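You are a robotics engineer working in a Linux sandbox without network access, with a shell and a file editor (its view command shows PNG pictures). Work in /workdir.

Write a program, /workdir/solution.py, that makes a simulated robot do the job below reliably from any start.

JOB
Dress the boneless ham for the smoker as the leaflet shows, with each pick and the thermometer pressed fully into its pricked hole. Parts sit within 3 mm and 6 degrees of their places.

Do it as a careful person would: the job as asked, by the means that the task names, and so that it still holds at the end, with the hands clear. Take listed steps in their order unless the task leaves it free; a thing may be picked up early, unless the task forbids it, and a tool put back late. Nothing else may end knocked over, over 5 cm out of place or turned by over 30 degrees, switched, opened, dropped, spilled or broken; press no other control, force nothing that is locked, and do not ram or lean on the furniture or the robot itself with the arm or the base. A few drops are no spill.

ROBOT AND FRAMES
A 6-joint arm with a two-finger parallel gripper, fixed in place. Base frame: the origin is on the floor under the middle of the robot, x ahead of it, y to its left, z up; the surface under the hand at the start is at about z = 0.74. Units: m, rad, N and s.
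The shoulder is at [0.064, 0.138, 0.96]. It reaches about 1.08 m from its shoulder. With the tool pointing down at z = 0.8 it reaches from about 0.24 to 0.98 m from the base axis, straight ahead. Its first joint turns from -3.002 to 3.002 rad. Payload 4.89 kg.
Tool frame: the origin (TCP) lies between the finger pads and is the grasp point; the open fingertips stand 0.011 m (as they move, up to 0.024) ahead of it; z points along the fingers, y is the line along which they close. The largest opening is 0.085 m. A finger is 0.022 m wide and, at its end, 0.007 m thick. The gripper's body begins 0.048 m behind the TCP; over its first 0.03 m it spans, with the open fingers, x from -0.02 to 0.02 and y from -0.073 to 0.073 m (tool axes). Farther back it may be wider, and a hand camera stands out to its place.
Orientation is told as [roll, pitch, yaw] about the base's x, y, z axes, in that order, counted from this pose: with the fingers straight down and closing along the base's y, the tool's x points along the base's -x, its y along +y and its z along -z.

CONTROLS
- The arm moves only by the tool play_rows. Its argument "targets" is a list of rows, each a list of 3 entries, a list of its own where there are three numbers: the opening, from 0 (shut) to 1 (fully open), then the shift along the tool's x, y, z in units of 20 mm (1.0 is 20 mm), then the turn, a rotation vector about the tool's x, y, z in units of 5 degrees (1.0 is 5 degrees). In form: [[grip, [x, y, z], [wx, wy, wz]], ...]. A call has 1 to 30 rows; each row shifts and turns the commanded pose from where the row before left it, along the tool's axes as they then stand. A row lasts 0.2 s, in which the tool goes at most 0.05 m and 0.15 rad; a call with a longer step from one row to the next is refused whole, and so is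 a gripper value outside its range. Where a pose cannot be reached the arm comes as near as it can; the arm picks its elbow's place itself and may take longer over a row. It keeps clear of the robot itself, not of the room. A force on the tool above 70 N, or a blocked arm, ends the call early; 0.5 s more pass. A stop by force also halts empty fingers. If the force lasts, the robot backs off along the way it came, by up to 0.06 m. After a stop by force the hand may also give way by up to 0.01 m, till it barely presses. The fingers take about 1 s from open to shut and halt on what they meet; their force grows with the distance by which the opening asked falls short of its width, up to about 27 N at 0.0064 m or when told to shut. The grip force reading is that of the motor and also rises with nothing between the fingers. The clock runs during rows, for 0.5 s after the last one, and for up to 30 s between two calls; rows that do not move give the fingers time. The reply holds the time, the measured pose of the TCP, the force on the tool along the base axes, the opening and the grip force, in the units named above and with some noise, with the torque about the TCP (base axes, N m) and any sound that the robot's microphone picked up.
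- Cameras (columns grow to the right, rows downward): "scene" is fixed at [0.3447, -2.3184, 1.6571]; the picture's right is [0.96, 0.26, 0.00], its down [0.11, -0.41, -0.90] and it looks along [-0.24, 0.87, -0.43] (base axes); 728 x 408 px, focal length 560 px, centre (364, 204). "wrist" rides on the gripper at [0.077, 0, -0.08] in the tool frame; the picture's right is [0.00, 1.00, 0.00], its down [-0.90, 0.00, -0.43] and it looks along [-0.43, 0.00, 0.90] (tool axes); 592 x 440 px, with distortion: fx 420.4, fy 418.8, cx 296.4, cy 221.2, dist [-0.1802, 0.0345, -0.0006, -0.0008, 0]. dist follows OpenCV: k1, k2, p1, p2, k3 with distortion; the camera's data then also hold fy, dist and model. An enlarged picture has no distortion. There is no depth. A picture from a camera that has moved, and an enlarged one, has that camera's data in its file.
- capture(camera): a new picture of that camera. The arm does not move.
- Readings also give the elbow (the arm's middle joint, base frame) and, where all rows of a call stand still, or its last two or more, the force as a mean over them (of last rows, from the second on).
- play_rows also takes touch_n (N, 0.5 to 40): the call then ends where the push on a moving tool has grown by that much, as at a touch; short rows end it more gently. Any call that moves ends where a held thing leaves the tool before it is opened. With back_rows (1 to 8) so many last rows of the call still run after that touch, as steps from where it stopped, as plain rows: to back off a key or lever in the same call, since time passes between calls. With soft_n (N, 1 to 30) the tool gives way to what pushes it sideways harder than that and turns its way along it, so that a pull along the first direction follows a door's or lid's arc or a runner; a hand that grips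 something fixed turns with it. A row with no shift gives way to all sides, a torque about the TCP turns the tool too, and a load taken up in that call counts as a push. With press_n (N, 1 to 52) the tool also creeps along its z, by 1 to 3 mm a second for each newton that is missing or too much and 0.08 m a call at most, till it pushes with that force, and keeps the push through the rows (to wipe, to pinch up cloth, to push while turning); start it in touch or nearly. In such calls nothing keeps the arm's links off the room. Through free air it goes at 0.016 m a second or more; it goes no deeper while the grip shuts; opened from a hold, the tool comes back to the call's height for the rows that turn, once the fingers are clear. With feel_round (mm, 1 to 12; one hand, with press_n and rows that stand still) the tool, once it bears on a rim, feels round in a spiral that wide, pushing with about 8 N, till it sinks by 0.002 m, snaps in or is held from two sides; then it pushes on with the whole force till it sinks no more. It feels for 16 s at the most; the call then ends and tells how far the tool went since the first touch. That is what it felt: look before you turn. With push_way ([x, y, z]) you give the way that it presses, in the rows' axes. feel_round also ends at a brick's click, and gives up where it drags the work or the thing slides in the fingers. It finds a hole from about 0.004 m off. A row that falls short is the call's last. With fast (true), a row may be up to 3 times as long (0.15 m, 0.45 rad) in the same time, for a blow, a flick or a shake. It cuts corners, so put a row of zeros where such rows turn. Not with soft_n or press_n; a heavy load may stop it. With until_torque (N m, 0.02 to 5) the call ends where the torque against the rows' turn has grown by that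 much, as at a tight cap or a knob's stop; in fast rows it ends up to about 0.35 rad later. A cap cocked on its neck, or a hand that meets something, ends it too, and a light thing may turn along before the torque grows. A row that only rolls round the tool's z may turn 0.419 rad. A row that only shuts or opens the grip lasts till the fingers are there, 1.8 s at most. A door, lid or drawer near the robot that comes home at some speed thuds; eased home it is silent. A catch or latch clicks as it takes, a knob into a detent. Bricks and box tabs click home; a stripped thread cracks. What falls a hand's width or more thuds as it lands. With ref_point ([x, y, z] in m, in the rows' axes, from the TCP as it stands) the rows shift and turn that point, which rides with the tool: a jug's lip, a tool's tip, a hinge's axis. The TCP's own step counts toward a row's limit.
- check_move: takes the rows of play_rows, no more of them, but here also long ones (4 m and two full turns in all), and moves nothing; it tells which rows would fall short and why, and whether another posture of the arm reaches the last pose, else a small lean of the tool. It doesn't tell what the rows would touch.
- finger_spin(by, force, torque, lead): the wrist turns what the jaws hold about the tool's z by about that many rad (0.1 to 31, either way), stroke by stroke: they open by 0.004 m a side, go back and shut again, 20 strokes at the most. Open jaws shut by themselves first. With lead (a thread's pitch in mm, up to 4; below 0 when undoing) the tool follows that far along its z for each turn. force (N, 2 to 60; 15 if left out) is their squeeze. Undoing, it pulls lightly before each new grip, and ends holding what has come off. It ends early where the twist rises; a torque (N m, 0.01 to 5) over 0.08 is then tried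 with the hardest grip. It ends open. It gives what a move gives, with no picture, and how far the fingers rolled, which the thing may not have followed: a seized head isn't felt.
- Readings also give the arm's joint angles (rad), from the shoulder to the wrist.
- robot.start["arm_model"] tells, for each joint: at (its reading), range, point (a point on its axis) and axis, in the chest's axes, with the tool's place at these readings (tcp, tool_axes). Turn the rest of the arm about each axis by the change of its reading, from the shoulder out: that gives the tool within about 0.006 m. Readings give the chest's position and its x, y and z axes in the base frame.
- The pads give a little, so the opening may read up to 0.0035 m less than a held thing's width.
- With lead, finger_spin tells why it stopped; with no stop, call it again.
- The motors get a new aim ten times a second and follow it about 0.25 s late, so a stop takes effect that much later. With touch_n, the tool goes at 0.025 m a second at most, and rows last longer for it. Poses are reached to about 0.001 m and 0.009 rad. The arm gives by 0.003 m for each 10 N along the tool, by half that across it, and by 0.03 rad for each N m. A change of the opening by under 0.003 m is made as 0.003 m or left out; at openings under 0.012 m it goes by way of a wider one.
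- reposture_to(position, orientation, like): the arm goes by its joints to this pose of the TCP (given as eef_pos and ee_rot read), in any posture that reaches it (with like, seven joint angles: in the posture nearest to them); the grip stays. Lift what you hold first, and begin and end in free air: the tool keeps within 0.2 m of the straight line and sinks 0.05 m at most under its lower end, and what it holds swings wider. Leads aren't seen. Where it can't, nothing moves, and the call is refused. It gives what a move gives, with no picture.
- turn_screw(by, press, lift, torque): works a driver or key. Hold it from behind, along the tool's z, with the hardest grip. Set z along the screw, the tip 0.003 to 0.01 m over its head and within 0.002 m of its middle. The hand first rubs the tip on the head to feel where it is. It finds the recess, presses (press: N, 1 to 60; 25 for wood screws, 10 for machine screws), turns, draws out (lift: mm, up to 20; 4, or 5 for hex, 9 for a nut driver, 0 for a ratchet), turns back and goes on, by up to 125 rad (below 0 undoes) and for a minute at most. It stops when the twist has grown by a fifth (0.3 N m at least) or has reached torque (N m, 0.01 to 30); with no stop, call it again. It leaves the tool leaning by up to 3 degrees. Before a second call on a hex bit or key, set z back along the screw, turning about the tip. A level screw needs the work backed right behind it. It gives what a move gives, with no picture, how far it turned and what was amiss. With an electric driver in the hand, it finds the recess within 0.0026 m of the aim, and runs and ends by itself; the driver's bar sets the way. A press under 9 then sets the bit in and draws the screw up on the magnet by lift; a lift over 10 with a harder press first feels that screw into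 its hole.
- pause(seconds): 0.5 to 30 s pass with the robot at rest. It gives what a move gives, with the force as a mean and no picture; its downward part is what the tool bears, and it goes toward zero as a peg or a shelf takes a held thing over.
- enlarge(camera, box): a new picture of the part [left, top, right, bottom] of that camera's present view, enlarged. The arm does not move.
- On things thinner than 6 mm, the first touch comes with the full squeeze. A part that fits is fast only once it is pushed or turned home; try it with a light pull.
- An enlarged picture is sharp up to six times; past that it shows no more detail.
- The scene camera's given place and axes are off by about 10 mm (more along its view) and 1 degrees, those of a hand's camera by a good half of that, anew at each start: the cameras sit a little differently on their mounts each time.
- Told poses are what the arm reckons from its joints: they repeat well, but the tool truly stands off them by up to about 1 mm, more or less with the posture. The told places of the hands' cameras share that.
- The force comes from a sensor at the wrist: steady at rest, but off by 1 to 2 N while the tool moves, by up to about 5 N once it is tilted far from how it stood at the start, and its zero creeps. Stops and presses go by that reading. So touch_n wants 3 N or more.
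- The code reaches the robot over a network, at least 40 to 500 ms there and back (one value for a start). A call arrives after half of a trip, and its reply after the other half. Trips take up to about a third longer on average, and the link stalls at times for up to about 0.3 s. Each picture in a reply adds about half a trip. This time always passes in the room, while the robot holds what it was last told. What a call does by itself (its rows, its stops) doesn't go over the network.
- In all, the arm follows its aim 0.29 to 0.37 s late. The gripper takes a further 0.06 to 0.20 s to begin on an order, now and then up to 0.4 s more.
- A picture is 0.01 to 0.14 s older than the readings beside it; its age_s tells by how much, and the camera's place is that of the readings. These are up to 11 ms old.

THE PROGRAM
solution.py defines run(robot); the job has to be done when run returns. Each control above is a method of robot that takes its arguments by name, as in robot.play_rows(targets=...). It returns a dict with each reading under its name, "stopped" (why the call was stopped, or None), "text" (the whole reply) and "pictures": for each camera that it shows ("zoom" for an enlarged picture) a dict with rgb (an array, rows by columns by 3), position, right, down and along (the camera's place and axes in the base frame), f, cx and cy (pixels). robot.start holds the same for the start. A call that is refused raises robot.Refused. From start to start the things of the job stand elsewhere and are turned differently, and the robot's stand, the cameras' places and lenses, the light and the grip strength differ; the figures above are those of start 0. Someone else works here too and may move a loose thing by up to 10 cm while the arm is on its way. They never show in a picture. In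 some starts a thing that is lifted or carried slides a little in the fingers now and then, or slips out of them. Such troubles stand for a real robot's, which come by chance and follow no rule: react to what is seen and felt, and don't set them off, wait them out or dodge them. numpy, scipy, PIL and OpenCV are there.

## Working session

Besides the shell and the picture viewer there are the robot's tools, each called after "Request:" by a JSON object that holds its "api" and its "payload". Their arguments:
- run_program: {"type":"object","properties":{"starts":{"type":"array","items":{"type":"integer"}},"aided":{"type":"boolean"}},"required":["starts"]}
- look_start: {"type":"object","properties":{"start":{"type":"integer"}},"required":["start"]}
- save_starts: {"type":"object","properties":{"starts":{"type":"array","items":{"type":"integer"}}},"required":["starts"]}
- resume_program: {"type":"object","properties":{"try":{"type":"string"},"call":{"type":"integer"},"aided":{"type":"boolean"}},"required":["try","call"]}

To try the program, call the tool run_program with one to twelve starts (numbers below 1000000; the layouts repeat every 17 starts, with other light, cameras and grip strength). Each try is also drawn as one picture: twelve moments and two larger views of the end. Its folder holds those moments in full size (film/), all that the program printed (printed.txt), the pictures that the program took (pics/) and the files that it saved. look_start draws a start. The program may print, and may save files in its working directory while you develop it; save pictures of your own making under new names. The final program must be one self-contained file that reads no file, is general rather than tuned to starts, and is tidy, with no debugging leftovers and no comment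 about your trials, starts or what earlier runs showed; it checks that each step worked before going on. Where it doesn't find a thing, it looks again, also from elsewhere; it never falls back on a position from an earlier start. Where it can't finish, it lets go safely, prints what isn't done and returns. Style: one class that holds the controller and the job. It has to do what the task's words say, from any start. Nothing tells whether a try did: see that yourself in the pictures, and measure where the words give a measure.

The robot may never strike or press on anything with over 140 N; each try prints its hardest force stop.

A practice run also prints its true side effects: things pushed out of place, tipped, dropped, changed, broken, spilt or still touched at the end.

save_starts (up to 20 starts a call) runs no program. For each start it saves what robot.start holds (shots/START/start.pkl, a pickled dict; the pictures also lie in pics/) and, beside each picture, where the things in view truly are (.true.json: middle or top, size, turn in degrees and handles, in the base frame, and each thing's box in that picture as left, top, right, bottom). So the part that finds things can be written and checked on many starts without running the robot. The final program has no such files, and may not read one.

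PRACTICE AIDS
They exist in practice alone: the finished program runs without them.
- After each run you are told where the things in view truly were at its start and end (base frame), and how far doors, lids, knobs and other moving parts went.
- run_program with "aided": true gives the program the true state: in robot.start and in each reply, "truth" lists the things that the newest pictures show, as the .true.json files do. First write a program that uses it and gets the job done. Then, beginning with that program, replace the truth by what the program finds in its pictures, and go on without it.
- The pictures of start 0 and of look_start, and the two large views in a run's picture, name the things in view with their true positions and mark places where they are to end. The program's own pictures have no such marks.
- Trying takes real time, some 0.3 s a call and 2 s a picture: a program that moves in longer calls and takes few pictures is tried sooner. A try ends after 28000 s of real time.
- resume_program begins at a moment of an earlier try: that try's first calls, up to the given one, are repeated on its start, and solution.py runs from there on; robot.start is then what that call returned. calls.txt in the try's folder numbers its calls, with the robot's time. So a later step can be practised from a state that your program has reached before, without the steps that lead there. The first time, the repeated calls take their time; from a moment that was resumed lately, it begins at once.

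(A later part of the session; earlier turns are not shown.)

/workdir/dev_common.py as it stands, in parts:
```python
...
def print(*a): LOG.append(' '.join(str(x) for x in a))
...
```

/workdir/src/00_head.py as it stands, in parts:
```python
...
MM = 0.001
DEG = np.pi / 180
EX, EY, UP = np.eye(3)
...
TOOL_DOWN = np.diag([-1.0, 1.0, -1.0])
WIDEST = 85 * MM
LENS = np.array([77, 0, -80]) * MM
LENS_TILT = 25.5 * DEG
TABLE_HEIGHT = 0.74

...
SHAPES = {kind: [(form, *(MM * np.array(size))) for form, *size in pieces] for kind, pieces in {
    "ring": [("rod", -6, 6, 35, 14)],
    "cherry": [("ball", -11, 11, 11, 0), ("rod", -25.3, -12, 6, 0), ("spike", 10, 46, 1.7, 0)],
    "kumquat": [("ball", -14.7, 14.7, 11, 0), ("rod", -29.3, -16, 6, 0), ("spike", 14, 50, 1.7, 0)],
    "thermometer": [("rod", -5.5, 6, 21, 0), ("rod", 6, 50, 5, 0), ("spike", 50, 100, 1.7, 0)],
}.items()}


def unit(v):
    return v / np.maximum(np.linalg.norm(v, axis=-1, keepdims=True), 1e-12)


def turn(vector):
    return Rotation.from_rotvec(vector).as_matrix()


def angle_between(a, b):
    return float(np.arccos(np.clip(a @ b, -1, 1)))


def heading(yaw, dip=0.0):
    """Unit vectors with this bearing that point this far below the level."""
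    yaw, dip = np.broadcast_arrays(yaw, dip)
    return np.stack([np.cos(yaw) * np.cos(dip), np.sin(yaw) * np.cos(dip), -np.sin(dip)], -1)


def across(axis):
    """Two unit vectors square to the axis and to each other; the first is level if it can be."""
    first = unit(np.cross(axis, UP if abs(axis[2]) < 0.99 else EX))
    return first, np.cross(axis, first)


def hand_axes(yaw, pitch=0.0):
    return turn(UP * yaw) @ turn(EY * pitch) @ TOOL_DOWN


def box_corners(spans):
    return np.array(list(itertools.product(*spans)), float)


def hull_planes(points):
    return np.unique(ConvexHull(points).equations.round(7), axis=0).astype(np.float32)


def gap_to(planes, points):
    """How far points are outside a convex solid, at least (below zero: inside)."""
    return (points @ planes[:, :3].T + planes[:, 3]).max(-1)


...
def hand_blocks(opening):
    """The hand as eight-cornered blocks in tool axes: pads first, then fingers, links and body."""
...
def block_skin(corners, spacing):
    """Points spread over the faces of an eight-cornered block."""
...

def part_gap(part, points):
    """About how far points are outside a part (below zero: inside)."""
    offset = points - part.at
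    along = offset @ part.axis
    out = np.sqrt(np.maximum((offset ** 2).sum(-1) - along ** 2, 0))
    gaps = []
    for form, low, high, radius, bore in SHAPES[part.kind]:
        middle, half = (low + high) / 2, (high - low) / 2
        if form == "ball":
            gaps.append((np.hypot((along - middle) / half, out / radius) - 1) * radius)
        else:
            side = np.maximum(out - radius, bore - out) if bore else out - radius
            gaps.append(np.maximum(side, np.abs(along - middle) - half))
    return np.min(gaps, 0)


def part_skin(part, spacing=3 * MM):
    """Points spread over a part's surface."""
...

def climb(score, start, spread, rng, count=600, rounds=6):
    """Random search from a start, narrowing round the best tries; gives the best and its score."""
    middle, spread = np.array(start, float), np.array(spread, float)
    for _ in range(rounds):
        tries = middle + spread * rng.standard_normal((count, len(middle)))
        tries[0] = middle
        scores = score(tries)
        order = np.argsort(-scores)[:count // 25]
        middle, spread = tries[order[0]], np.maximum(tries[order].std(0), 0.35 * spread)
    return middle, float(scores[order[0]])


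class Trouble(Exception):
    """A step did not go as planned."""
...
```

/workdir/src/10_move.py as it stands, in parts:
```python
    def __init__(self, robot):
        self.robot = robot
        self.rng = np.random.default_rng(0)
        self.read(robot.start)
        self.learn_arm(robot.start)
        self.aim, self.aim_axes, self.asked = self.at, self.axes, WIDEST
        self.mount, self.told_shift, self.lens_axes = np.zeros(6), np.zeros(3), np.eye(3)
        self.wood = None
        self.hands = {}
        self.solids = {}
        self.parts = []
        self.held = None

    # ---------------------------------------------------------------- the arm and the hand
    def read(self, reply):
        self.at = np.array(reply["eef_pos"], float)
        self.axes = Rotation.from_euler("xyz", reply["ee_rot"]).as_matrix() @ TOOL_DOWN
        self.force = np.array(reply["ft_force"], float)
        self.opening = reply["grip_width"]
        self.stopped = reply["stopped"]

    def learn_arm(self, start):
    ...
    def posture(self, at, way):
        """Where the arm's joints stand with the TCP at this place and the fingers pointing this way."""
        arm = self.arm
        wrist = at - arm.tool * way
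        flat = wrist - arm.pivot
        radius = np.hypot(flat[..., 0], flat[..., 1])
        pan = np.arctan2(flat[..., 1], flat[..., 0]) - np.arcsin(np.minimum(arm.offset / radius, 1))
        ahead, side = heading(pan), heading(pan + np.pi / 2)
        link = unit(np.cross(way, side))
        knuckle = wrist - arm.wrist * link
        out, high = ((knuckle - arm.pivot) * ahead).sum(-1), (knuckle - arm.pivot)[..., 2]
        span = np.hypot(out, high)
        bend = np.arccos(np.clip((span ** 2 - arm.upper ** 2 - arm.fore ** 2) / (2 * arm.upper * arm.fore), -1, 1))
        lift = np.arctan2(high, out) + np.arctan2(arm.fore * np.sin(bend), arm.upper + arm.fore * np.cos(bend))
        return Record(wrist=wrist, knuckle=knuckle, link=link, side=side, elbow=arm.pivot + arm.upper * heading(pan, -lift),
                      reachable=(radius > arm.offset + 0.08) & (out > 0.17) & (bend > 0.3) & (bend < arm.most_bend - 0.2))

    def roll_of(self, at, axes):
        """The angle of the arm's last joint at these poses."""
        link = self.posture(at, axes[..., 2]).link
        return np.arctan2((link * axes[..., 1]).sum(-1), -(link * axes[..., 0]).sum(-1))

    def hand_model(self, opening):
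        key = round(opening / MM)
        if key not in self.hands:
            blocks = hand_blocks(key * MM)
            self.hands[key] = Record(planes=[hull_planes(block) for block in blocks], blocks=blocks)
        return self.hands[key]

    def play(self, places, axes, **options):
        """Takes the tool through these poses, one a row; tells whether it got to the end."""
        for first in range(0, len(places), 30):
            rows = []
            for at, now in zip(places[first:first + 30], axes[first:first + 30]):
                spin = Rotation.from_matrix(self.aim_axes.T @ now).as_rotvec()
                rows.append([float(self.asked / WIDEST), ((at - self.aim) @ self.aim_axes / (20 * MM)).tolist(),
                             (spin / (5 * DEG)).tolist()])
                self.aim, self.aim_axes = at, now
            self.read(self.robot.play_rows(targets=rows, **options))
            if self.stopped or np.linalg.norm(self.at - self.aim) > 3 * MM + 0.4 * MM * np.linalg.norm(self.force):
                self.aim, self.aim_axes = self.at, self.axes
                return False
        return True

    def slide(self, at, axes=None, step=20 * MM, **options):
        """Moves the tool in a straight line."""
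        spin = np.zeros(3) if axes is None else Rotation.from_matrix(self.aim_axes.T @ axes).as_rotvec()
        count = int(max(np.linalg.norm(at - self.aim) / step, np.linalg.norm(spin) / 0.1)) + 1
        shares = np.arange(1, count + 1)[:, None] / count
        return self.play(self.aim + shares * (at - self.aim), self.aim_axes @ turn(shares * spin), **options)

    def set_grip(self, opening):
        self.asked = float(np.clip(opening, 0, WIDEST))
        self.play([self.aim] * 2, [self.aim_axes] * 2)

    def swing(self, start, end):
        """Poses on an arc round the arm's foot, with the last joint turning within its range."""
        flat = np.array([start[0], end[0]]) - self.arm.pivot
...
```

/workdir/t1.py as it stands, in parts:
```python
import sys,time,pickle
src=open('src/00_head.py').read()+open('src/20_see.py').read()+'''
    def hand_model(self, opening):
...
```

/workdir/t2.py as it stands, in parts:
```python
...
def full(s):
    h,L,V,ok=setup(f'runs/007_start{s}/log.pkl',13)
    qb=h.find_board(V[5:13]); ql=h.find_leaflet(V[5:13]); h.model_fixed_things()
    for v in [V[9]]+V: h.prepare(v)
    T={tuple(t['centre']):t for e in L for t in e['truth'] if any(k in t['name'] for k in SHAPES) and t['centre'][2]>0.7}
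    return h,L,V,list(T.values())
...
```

View /workdir/tmp/a.png

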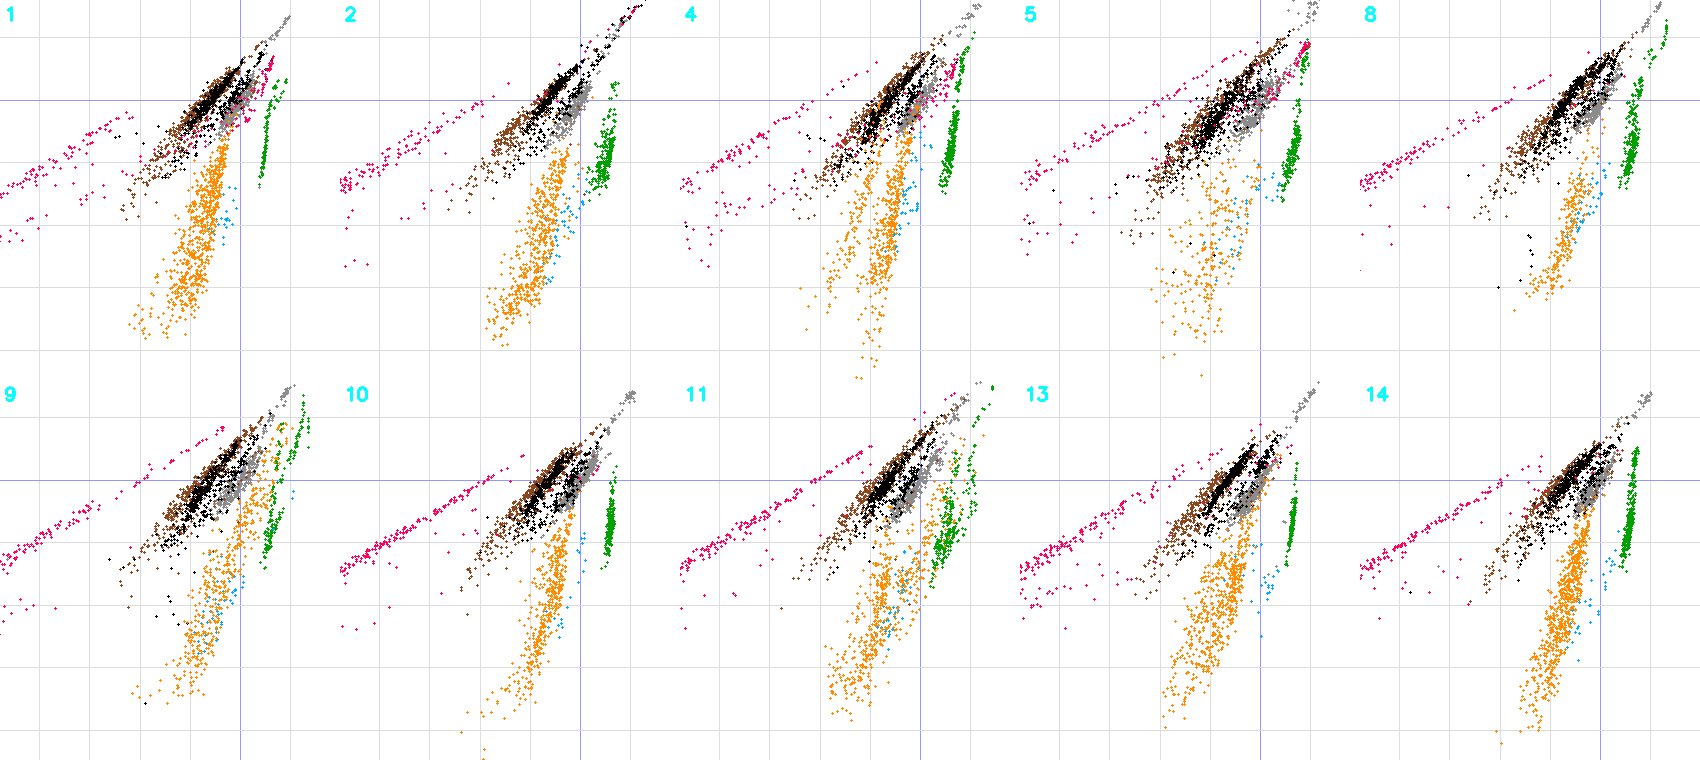

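```bash
cd /workdir; python - <<'E'
s=open('src/00_head.py').read()
s=s.replace('''LENS_TILT = 25.5 * DEG
''','''LENS_AXES = Rotation.from_euler("YZ", [-25.5, 90], degrees=True).as_matrix()
''')
s=s.replace('''}.items()}

''','''}.items()}

# How far from the head's centre a part's lowest point lies when it is home, and its hole's mouth.
SEAT = {"ring": 6 * MM, "cherry": 10 * MM, "kumquat": 14 * MM, "thermometer": 50 * MM}

# Where parts can be gripped: (name, place on the axis, width, skews of the jaws, reluctance).
PICK_SKEWS = (0, -10, 10, -22, 22, -35, 35)
GRIPS = {"ring": [("head", 0, 70, (0,), 0)],
         "cherry": [("head", 0, 22, PICK_SKEWS, 0), ("knob", -20, 12, (0,), 2), ("stick", 26, 3.4, (0,), 4),
                    ("ends", 10, 71, (-90, -80, 80, 90), 4)],
         "kumquat": [("head", 0, 22, PICK_SKEWS, 0), ("knob", -24, 12, (0,), 2), ("stick", 29, 3.4, (0,), 4),
                     ("ends", 10, 79, (-90, -80, 80, 90), 4)],
         "thermometer": [("head", 0, 42, (0,), 0), ("stem", 24, 10, (0,), 1), ("stem", 36, 10, (0,), 2)]}

# Gaps wider than this count as free air.
FAR = 30 * MM

''',1)
s=s.replace('''def across(axis):''','''def bearing(v):
    return np.arctan2(v[..., 1], v[..., 0])


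def across(axis):''')
s=s.replace('''def hand_axes(yaw, pitch=0.0):
    return turn(UP * yaw) @ turn(EY * pitch) @ TOOL_DOWN
''','''def hand_axes(yaw, pitch=0.0):
    return turn(np.multiply.outer(yaw, UP)) @ turn(np.multiply.outer(pitch, EY)) @ TOOL_DOWN


def ramp(values, low, high):
    return np.clip((values - low) / (high - low), 0, 1)
''')
s=s.replace('''def hull_planes(points):
    return np.unique(ConvexHull(points).equations.round(7), axis=0).astype(np.float32)
''','''def hull_planes(points):
    return np.unique(ConvexHull(points).equations.round(7), axis=0).astype(np.float32)


def convex_solid(points):
    return Record(planes=hull_planes(points), low=points.min(0), high=points.max(0))
''')
s=s.replace('''def part_gap(part, points):''','''def part_length(part):
    """From the centre of a part's head to its far end."""
    return SHAPES[part.kind][-1][2]


def part_tip(part):
    return part.at + part_length(part) * part.axis


def part_gap(part, points):''')
s=s.replace('''def climb(''','''def gaps_to(things, points):
    """The least gap, up to FAR, between each row of points and these solids or parts."""
    flat = points.reshape(-1, 3)
    gaps = np.full(len(flat), FAR, np.float32)
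    least, most = flat.min(0) - FAR, flat.max(0) + FAR
    for thing in things:
        solid = hasattr(thing, "planes")
        ends = [thing.low, thing.high] if solid else [thing.at, part_tip(thing)]
        rim = 0 if solid else 35 * MM
        low, high = np.min(ends, 0) - rim, np.max(ends, 0) + rim
        if (low < most).all() and (high > least).all():
            near = np.flatnonzero(flat[:, 2] < high[2] + FAR)
            near = near[((flat[near] > low - FAR) & (flat[near] < high + FAR)).all(1)]
            gaps[near] = np.minimum(gaps[near], gap_to(thing.planes, flat[near]) if solid
                                    else part_gap(thing, flat[near]))
    return gaps.reshape(points.shape[:-1]).min(-1)


def carried(at, axes, points):
    """Points given in tool axes, for each of many poses of the tool."""
    return (at[:, None] + points @ axes.transpose(0, 2, 1)).astype(np.float32)


def climb(''')
open('src/00_head.py','w').write(s)

s=open('src/10_move.py').read()
s=s.replace('''        self.parts = []
        self.held = None
''','''        self.loose = []
        self.home = {}
        self.held = None
        self.setbacks = 0
''')
s=s.replace('''        self.stopped = reply["stopped"]
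''','''        self.squeeze = reply["finger_force"]
        self.stopped = reply["stopped"]
        self.snapped = "snap" in reply["text"]
''')
s=s.replace("reachable=(radius > arm.offset + 0.08) & (out > 0.17) & (bend > 0.3) & (bend < arm.most_bend - 0.2))","reachable=(radius > arm.offset + 0.08) & (out > 0.05) & (bend > 0.4)\n                      & (bend < arm.most_bend - 0.15))")
s=s.replace('''        return Record(wrist=wrist, knuckle=knuckle, link=link, side=side, elbow=arm.pivot + arm.upper * heading(pan, -lift),
''','''        elbow, cuff = arm.pivot + arm.upper * heading(pan, -lift), knuckle - arm.offset * side
        return Record(joints=np.stack([wrist, knuckle, (knuckle + cuff) / 2, cuff, (3 * cuff + elbow) / 4], -2), link=link,
''')
s=s.replace('''    def hand_model(self, opening):
        key = round(opening / MM)
        if key not in self.hands:
            blocks = hand_blocks(key * MM)
            self.hands[key] = Record(planes=[hull_planes(block) for block in blocks], blocks=blocks)
        return self.hands[key]
''','''    def reachable(self, at, axes):
        """Which poses the arm can take, with its wrist clear of the fixed things."""
        posture = self.posture(at, axes[..., 2])
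        good = posture.reachable & (np.abs(self.roll_of(at, axes)) < self.arm.most_roll - 0.08)
        for solid in self.solids.values():
            good &= gap_to(solid.planes, posture.joints).min(-1) > 75 * MM
        return good

    def hand_model(self, opening):
        """The hand's blocks as planes, and points on them, sparse and dense."""
        key = round(opening / MM)
        if key not in self.hands:
            blocks = hand_blocks(key * MM)
            spacings = np.array([3] * 4 + [6] * 2 + [8] * 3 + [14, 9, 9, 9]) * MM
            sparse, dense = (np.vstack([block_skin(block, scale * spacing) for block, spacing in zip(blocks, spacings)])
                             for scale in (4, 1))
            self.hands[key] = Record(planes=[hull_planes(block) for block in blocks], sparse=sparse, dense=dense)
        return self.hands[key]

    def obstacles(self, loose=True):
        return [*self.solids.values(), *self.home.values(), *(self.loose if loose else [])]

    def clearance(self, at, axes, opening=None):
        """The least gap between anything known and the hand with what it holds, at each pose."""
        skin = self.hand_model(self.opening if opening is None else opening).dense
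        if self.held and opening is None:
            skin = np.vstack([skin, part_skin(self.held)])
        return gaps_to(self.obstacles(), carried(at, axes, skin))
''')
s=s.replace('''                self.aim, self.aim_axes = self.at, self.axes
                return False
        return True
''','''                self.aim, self.aim_axes = self.at, self.axes
                return False
        return True

    def settle(self):
        """Comes to rest in free air, and counts further moves from where the tool then is."""
        self.read(self.robot.pause(seconds=0.5))
        self.aim, self.aim_axes = self.at, self.axes
''')
s=s.replace('''        self.asked = float(np.clip(opening, 0, WIDEST))
        self.play([self.aim] * 2, [self.aim_axes] * 2)
''','''        self.asked = float(np.clip(opening, 0, WIDEST))
        for _ in range(3):
            if self.play([self.aim] * 2, [self.aim_axes] * 2):
                return
''')
s+='''
    def travel(self, at, axes):
        """Goes to a pose in free air: up, round and down, as high as it takes to stay clear."""
        wanted = self.clearance(np.array([self.aim, at]), np.array([self.aim_axes, axes])).min() - 3 * MM
        routes = []
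        for rise in (0, 0.03, 0.06, 0.1, 0.15, 0.2):
            top = max(self.aim[2], at[2]) + rise
            places, turns = self.swing((np.r_[self.aim[:2], top], self.aim_axes), (np.r_[at[:2], top], axes))
            if self.posture(places, turns[..., 2]).reachable.all() or not routes:
                between = (places + np.vstack([np.r_[self.aim[:2], top], places[:-1]])) / 2
                gap = min(self.clearance(places, turns).min(), self.clearance(between, turns).min())
                routes.append((gap, top, places, turns))
                if gap >= wanted:
                    break
        gap, top, places, turns = max(routes, key=lambda route: route[0])
        if gap < min(wanted, 5 * MM):
            raise Trouble("there is no clear way for the arm")
        if top > self.aim[2] + MM:
            self.move(np.r_[self.aim[:2], top], step=30 * MM)
        self.move_along(places, turns)
        if top > at[2] + MM:
            self.settle()
            self.move(at, axes, step=25 * MM)
        self.settle()

    def move_along(self, places, axes):
        if not self.play(places, axes) and (self.stopped or np.linalg.norm(self.at - places[-1]) > 15 * MM):
            raise Trouble(self.stopped or "the arm fell short")

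    def move(self, at, axes=None, step=20 * MM):
        """A straight move that is not meant to meet anything."""
        if not self.slide(at, axes, step) and (self.stopped or np.linalg.norm(self.at - at) > 15 * MM):
            raise Trouble(self.stopped or "the arm fell short")
'''
open('src/10_move.py','w').write(s)
E
python -c "
from scipy.spatial.transform import Rotation
print(Rotation.from_euler('YZ',[-25.5,90],degrees=True).as_matrix().T.round(2))"
```

```text
[[ 0.    1.    0.  ]
 [-0.9   0.   -0.43]
 [-0.43  0.    0.9 ]]
```

```bash
cd /workdir; ls; wc -l src/*; cat build.sh
```

```text
base.py
build.sh
cal.py
dev_common.py
exp1.py
exp2.py
exp3.py
g1.py
g2.py
g3.py
g4.py
m.py
mont.py
pics
runs
shots
show.py
solution.py
src
start0
t1.py
t2.py
t3.py
t4.py
t5.py
t6.py
tmp
  288 src/00_head.py
  175 src/10_move.py
  403 src/20_see.py
  866 total
#!/bin/bash
cat src/*.py "$@" > solution.py
```

```bash
cd /workdir; cat src/00_head.py
```

```text
"""Dress the ham as the leaflet shows: four pineapple rings round the diagonal holes, a cherry
pick through each, four kumquat picks in the outer holes, then the thermometer in the middle.

Everything is found with the hand camera, which is first calibrated on the ham's pricked holes.
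Lengths are in metres, angles in radians.
"""
import itertools
from types import SimpleNamespace as Record

import cv2
import numpy as np
from scipy.optimize import least_squares
from scipy.spatial import ConvexHull
from scipy.spatial.transform import Rotation

MM = 0.001
DEG = np.pi / 180
EX, EY, UP = np.eye(3)

# The hand: its axes when pointing down, its largest opening and its camera's nominal mount.
TOOL_DOWN = np.diag([-1.0, 1.0, -1.0])
WIDEST = 85 * MM
LENS = np.array([77, 0, -80]) * MM
LENS_AXES = Rotation.from_euler("YZ", [-25.5, 90], degrees=True).as_matrix()
TABLE_HEIGHT = 0.74

# The ham's holes about the middle of its top, and the leaflet's steps with the holes they use.
HAM_HOLES = np.array([[0, 0, 0], [41.5, 41.5, 0], [-41.5, 41.5, 0], [41.5, -41.5, 0],
                      [-41.5, -41.5, 0], [0, 76, 0], [83, 0, 0], [-83, 0, 0], [0, -76, 0]]) * MM
HAM_TOP = 102 * MM
STEPS = [("ring", (1, 2, 3, 4)), ("cherry", (1, 2, 3, 4)), ("kumquat", (5, 6, 7, 8)),
         ("thermometer", (0,))]

# The carving board with its two racks and its block (x, y and z spans, z from the table).
BOARD_BOXES = np.array([[[-380, 380], [-150, 150], [-30, 12]], [[179, 211], [-109, 109], [-30, 52]],
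                        [[244, 276], [-109, 109], [-30, 52]], [[317, 353], [-18, 18], [-30, 66]]]) * MM
RACK_HOLES = np.array([[x, y, 52] for x in (195, 260) for y in (-90, -30, 30, 90)]
                      + [[335, 0, 66]]) * MM

# The leaflet on its stand: width, length and slope.
LEAFLET = (0.42, 0.32, 55 * DEG)

# Parts as solids round an axis that runs from the head (fruit, dial) to the point:
# (form, from, to, radius, bore).
SHAPES = {kind: [(form, *(MM * np.array(size))) for form, *size in pieces] for kind, pieces in {
    "ring": [("rod", -6, 6, 35, 14)],
    "cherry": [("ball", -11, 11, 11, 0), ("rod", -25.3, -12, 6, 0), ("spike", 10, 46, 1.7, 0)],
    "kumquat": [("ball", -14.7, 14.7, 11, 0), ("rod", -29.3, -16, 6, 0), ("spike", 14, 50, 1.7, 0)],
    "thermometer": [("rod", -5.5, 6, 21, 0), ("rod", 6, 50, 5, 0), ("spike", 50, 100, 1.7, 0)],
}.items()}

# How far from the head's centre a part's lowest point lies when it is home, and its hole's mouth.
SEAT = {"ring": 6 * MM, "cherry": 10 * MM, "kumquat": 14 * MM, "thermometer": 50 * MM}

# Where parts can be gripped: (name, place on the axis, width, skews of the jaws, reluctance).
PICK_SKEWS = (0, -10, 10, -22, 22, -35, 35)
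GRIPS = {"ring": [("head", 0, 70, (0,), 0)],
         "cherry": [("head", 0, 22, PICK_SKEWS, 0), ("knob", -20, 12, (0,), 2), ("stick", 26, 3.4, (0,), 4),
                    ("ends", 10, 71, (-90, -80, 80, 90), 4)],
         "kumquat": [("head", 0, 22, PICK_SKEWS, 0), ("knob", -24, 12, (0,), 2), ("stick", 29, 3.4, (0,), 4),
                     ("ends", 10, 79, (-90, -80, 80, 90), 4)],
         "thermometer": [("head", 0, 42, (0,), 0), ("stem", 24, 10, (0,), 1), ("stem", 36, 10, (0,), 2)]}

# Gaps wider than this count as free air.
FAR = 30 * MM


def unit(v):
    return v / np.maximum(np.linalg.norm(v, axis=-1, keepdims=True), 1e-12)


def turn(vector):
    return Rotation.from_rotvec(vector).as_matrix()


def angle_between(a, b):
    return float(np.arccos(np.clip(a @ b, -1, 1)))


def heading(yaw, dip=0.0):
    """Unit vectors with this bearing that point this far below the level."""
    yaw, dip = np.broadcast_arrays(yaw, dip)
    return np.stack([np.cos(yaw) * np.cos(dip), np.sin(yaw) * np.cos(dip), -np.sin(dip)], -1)


def bearing(v):
    return np.arctan2(v[..., 1], v[..., 0])


def across(axis):
    """Two unit vectors square to the axis and to each other; the first is level if it can be."""
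    first = unit(np.cross(axis, UP if abs(axis[2]) < 0.99 else EX))
    return first, np.cross(axis, first)


def hand_axes(yaw, pitch=0.0):
    return turn(np.multiply.outer(yaw, UP)) @ turn(np.multiply.outer(pitch, EY)) @ TOOL_DOWN


def ramp(values, low, high):
    return np.clip((values - low) / (high - low), 0, 1)


def box_corners(spans):
    return np.array(list(itertools.product(*spans)), float)


def hull_planes(points):
    return np.unique(ConvexHull(points).equations.round(7), axis=0).astype(np.float32)


def convex_solid(points):
    return Record(planes=hull_planes(points), low=points.min(0), high=points.max(0))


def gap_to(planes, points):
    """How far points are outside a convex solid, at least (below zero: inside)."""
    return (points @ planes[:, :3].T + planes[:, 3]).max(-1)


def ray_entry(planes, origin, rays):
    """Where rays enter a convex solid, in multiples of their length; infinite where they miss."""
    rate = rays @ planes[:, :3].T
    rate[np.abs(rate) < 1e-9] = 1e-9
    meet = -(planes[:, :3] @ origin + planes[:, 3]).astype(np.float32) / rate
    near = np.where(rate < 0, meet, -np.inf).max(-1)
    far = np.where(rate > 0, meet, np.inf).min(-1)
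    return np.where((near < far) & (near > 0), near, np.inf)


def finger_reach(opening):
    """How far the fingertips stand ahead of the TCP; they swing on links of 57.5 mm."""
    return np.sqrt((57.5 * MM) ** 2 - (opening / 2 - 5.7 * MM) ** 2) - 33 * MM


def hand_blocks(opening):
    """The hand as eight-cornered blocks in tool axes: pads first, then fingers, links and body."""
    half, tip = opening / 2 / MM, finger_reach(opening) / MM
    knuckle = (61 + 0.1 * half, -66 - 0.55 * half)

    def prism(depth, quad):
        return np.array([[x, y, z] for x in (-depth, depth) for y, z in quad])

    one_side = [prism(11, [(half, tip - 38), (half, tip), (half + 6.8, tip - 38), (half + 6.8, tip)]),
                prism(10, [(half + 6, tip - 38), (half + 6, tip - 6), (half + 12.7, tip - 38),
                           (half + 12, tip - 6)]),
                prism(13.5, [(half + 1, tip - 50), (half + 1, tip - 37), (half + 31, tip - 55),
                             (half + 27, tip - 43)]),
                prism(17, [(7, -80), (half + 1, tip - 48), knuckle, (half + 31, tip - 53)])]
    blocks = [block * [1, side, 1] for block in one_side for side in (1, -1)]
    blocks += [prism(20, [(-43, -105), (-22, -49), (43, -105), (22, -49)]),
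               box_corners([(-36, 36), (-36, 36), (-190, -103)]),
               box_corners([(-54, -31), (-14, 14), (-121, -83)]),
               np.array([[x, y, z] for y in (-14, 14)
                         for x, z in [(37, -118), (86, -80), (37, -126), (100, -108)]]),
               np.array([[x, y, z] for y in (-14, 14)
                         for x, z in [(63, -92), (86, -80), (74, -116), (100, -104)]])]
    return [block * MM for block in blocks]


def block_skin(corners, spacing):
    """Points spread over the faces of an eight-cornered block."""
    cube = corners.reshape(2, 2, 2, 3)
    counts = [int(np.linalg.norm(np.diff(cube, axis=k), axis=-1).max() / spacing) + 2 for k in range(3)]
    grid = box_corners([np.linspace(0, 1, n) for n in counts])
    grid = grid[((grid == 0) | (grid == 1)).any(1)]
    share = np.stack([1 - grid, grid], -1)
    return np.einsum("ni,nj,nk,ijkd->nd", share[:, 0], share[:, 1], share[:, 2], cube)


def part_length(part):
    """From the centre of a part's head to its far end."""
    return SHAPES[part.kind][-1][2]


def part_tip(part):
    return part.at + part_length(part) * part.axis


def part_gap(part, points):
    """About how far points are outside a part (below zero: inside)."""
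    offset = points - part.at
    along = offset @ part.axis
    out = np.sqrt(np.maximum((offset ** 2).sum(-1) - along ** 2, 0))
    gaps = []
    for form, low, high, radius, bore in SHAPES[part.kind]:
        middle, half = (low + high) / 2, (high - low) / 2
        if form == "ball":
            gaps.append((np.hypot((along - middle) / half, out / radius) - 1) * radius)
        else:
            side = np.maximum(out - radius, bore - out) if bore else out - radius
            gaps.append(np.maximum(side, np.abs(along - middle) - half))
    return np.min(gaps, 0)


def part_skin(part, spacing=3 * MM):
    """Points spread over a part's surface."""
    first, second = across(part.axis)
    points = []
    for form, low, high, radius, bore in SHAPES[part.kind]:
        for share in np.linspace(-1, 1, int((high - low) / spacing) + 2):
            r = radius * np.sqrt(1 - share ** 2) if form == "ball" else radius
            radii = np.arange(r, bore, -2 * spacing) if abs(share) == 1 and r else [r]
            for r in radii:
                angle = np.linspace(0, 2 * np.pi, int(2 * np.pi * r / spacing) + 1, endpoint=False)[:, None]
                points.append(part.axis * ((low + high) + share * (high - low)) / 2
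                              + r * (np.cos(angle) * first + np.sin(angle) * second))
    return part.at + np.vstack(points)


def part_outline(part, eye):
    """Points on the edges that a part shows to this eye, their normals and their pieces' numbers."""
    axis = part.axis
    first, second = across(axis)
    found = []
    for number, (form, low, high, radius, bore) in enumerate(SHAPES[part.kind]):
        if form == "ball":
            stretch = radius * np.eye(3) + ((high - low) / 2 - radius) * np.outer(axis, axis)
            seen_from = np.linalg.solve(stretch, eye - part.at)
            far = np.linalg.norm(seen_from)
            one, two = across(seen_from / far)
            angle = np.linspace(0, 2 * np.pi, 48, endpoint=False)[:, None]
            limb = seen_from / far ** 2 + np.sqrt(1 - far ** -2) * (np.cos(angle) * one + np.sin(angle) * two)
            found.append((part.at + limb @ stretch, (np.cos(angle) * two - np.sin(angle) * one) @ stretch, number))
            continue
        toward = eye - part.at - axis * ((eye - part.at) @ axis)
        lean = radius / max(np.linalg.norm(toward), 1e-9)
        if lean < 1:
            end = high - 7 * MM if form == "spike" else high - MM
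            along = np.arange(low + MM, end, 1.6 * MM)[:, None] * axis
            for side in (1, -1):
                out = lean * unit(toward) + side * np.sqrt(1 - lean ** 2) * np.cross(axis, unit(toward))
                found.append((part.at + along + radius * out, np.tile(axis, (len(along), 1)), number))
        if form == "rod":
            for along, r in itertools.product((low, high), (radius, bore) if bore else (radius,)):
                angle = np.linspace(0, 2 * np.pi, int(12 + r / (0.6 * MM)), endpoint=False)[:, None]
                found.append((part.at + along * axis + r * (np.cos(angle) * first + np.sin(angle) * second),
                              np.cos(angle) * second - np.sin(angle) * first, number))
    points = np.vstack([f[0] for f in found])
    rays = unit(eye - points)
    normals = unit(np.cross(np.vstack([f[1] for f in found]), rays))
    pieces = np.concatenate([np.full(len(f[0]), f[2]) for f in found])
    steps = np.r_[0.7, 1.5, 2.5, 4:30:2, 30:112:4][:, None, None] * MM
    shown = part_gap(part, points + steps * rays).min(0) > -0.15 * MM
    return points[shown], normals[shown], pieces[shown]


def gaps_to(things, points):
    """The least gap, up to FAR, between each row of points and these solids or parts."""
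    flat = points.reshape(-1, 3)
    gaps = np.full(len(flat), FAR, np.float32)
    least, most = flat.min(0) - FAR, flat.max(0) + FAR
    for thing in things:
        solid = hasattr(thing, "planes")
        ends = [thing.low, thing.high] if solid else [thing.at, part_tip(thing)]
        rim = 0 if solid else 35 * MM
        low, high = np.min(ends, 0) - rim, np.max(ends, 0) + rim
        if (low < most).all() and (high > least).all():
            near = np.flatnonzero(flat[:, 2] < high[2] + FAR)
            near = near[((flat[near] > low - FAR) & (flat[near] < high + FAR)).all(1)]
            gaps[near] = np.minimum(gaps[near], gap_to(thing.planes, flat[near]) if solid
                                    else part_gap(thing, flat[near]))
    return gaps.reshape(points.shape[:-1]).min(-1)


def carried(at, axes, points):
    """Points given in tool axes, for each of many poses of the tool."""
    return (at[:, None] + points @ axes.transpose(0, 2, 1)).astype(np.float32)


def climb(score, start, spread, rng, count=600, rounds=6):
    """Random search from a start, narrowing round the best tries; gives the best and its score."""
    middle, spread = np.array(start, float), np.array(spread, float)
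    for _ in range(rounds):
        tries = middle + spread * rng.standard_normal((count, len(middle)))
        tries[0] = middle
        scores = score(tries)
        order = np.argsort(-scores)[:count // 25]
        middle, spread = tries[order[0]], np.maximum(tries[order].std(0), 0.35 * spread)
    return middle, float(scores[order[0]])


class Trouble(Exception):
    """A step did not go as planned."""


class HamDresser:
    """The controller and the job."""
```

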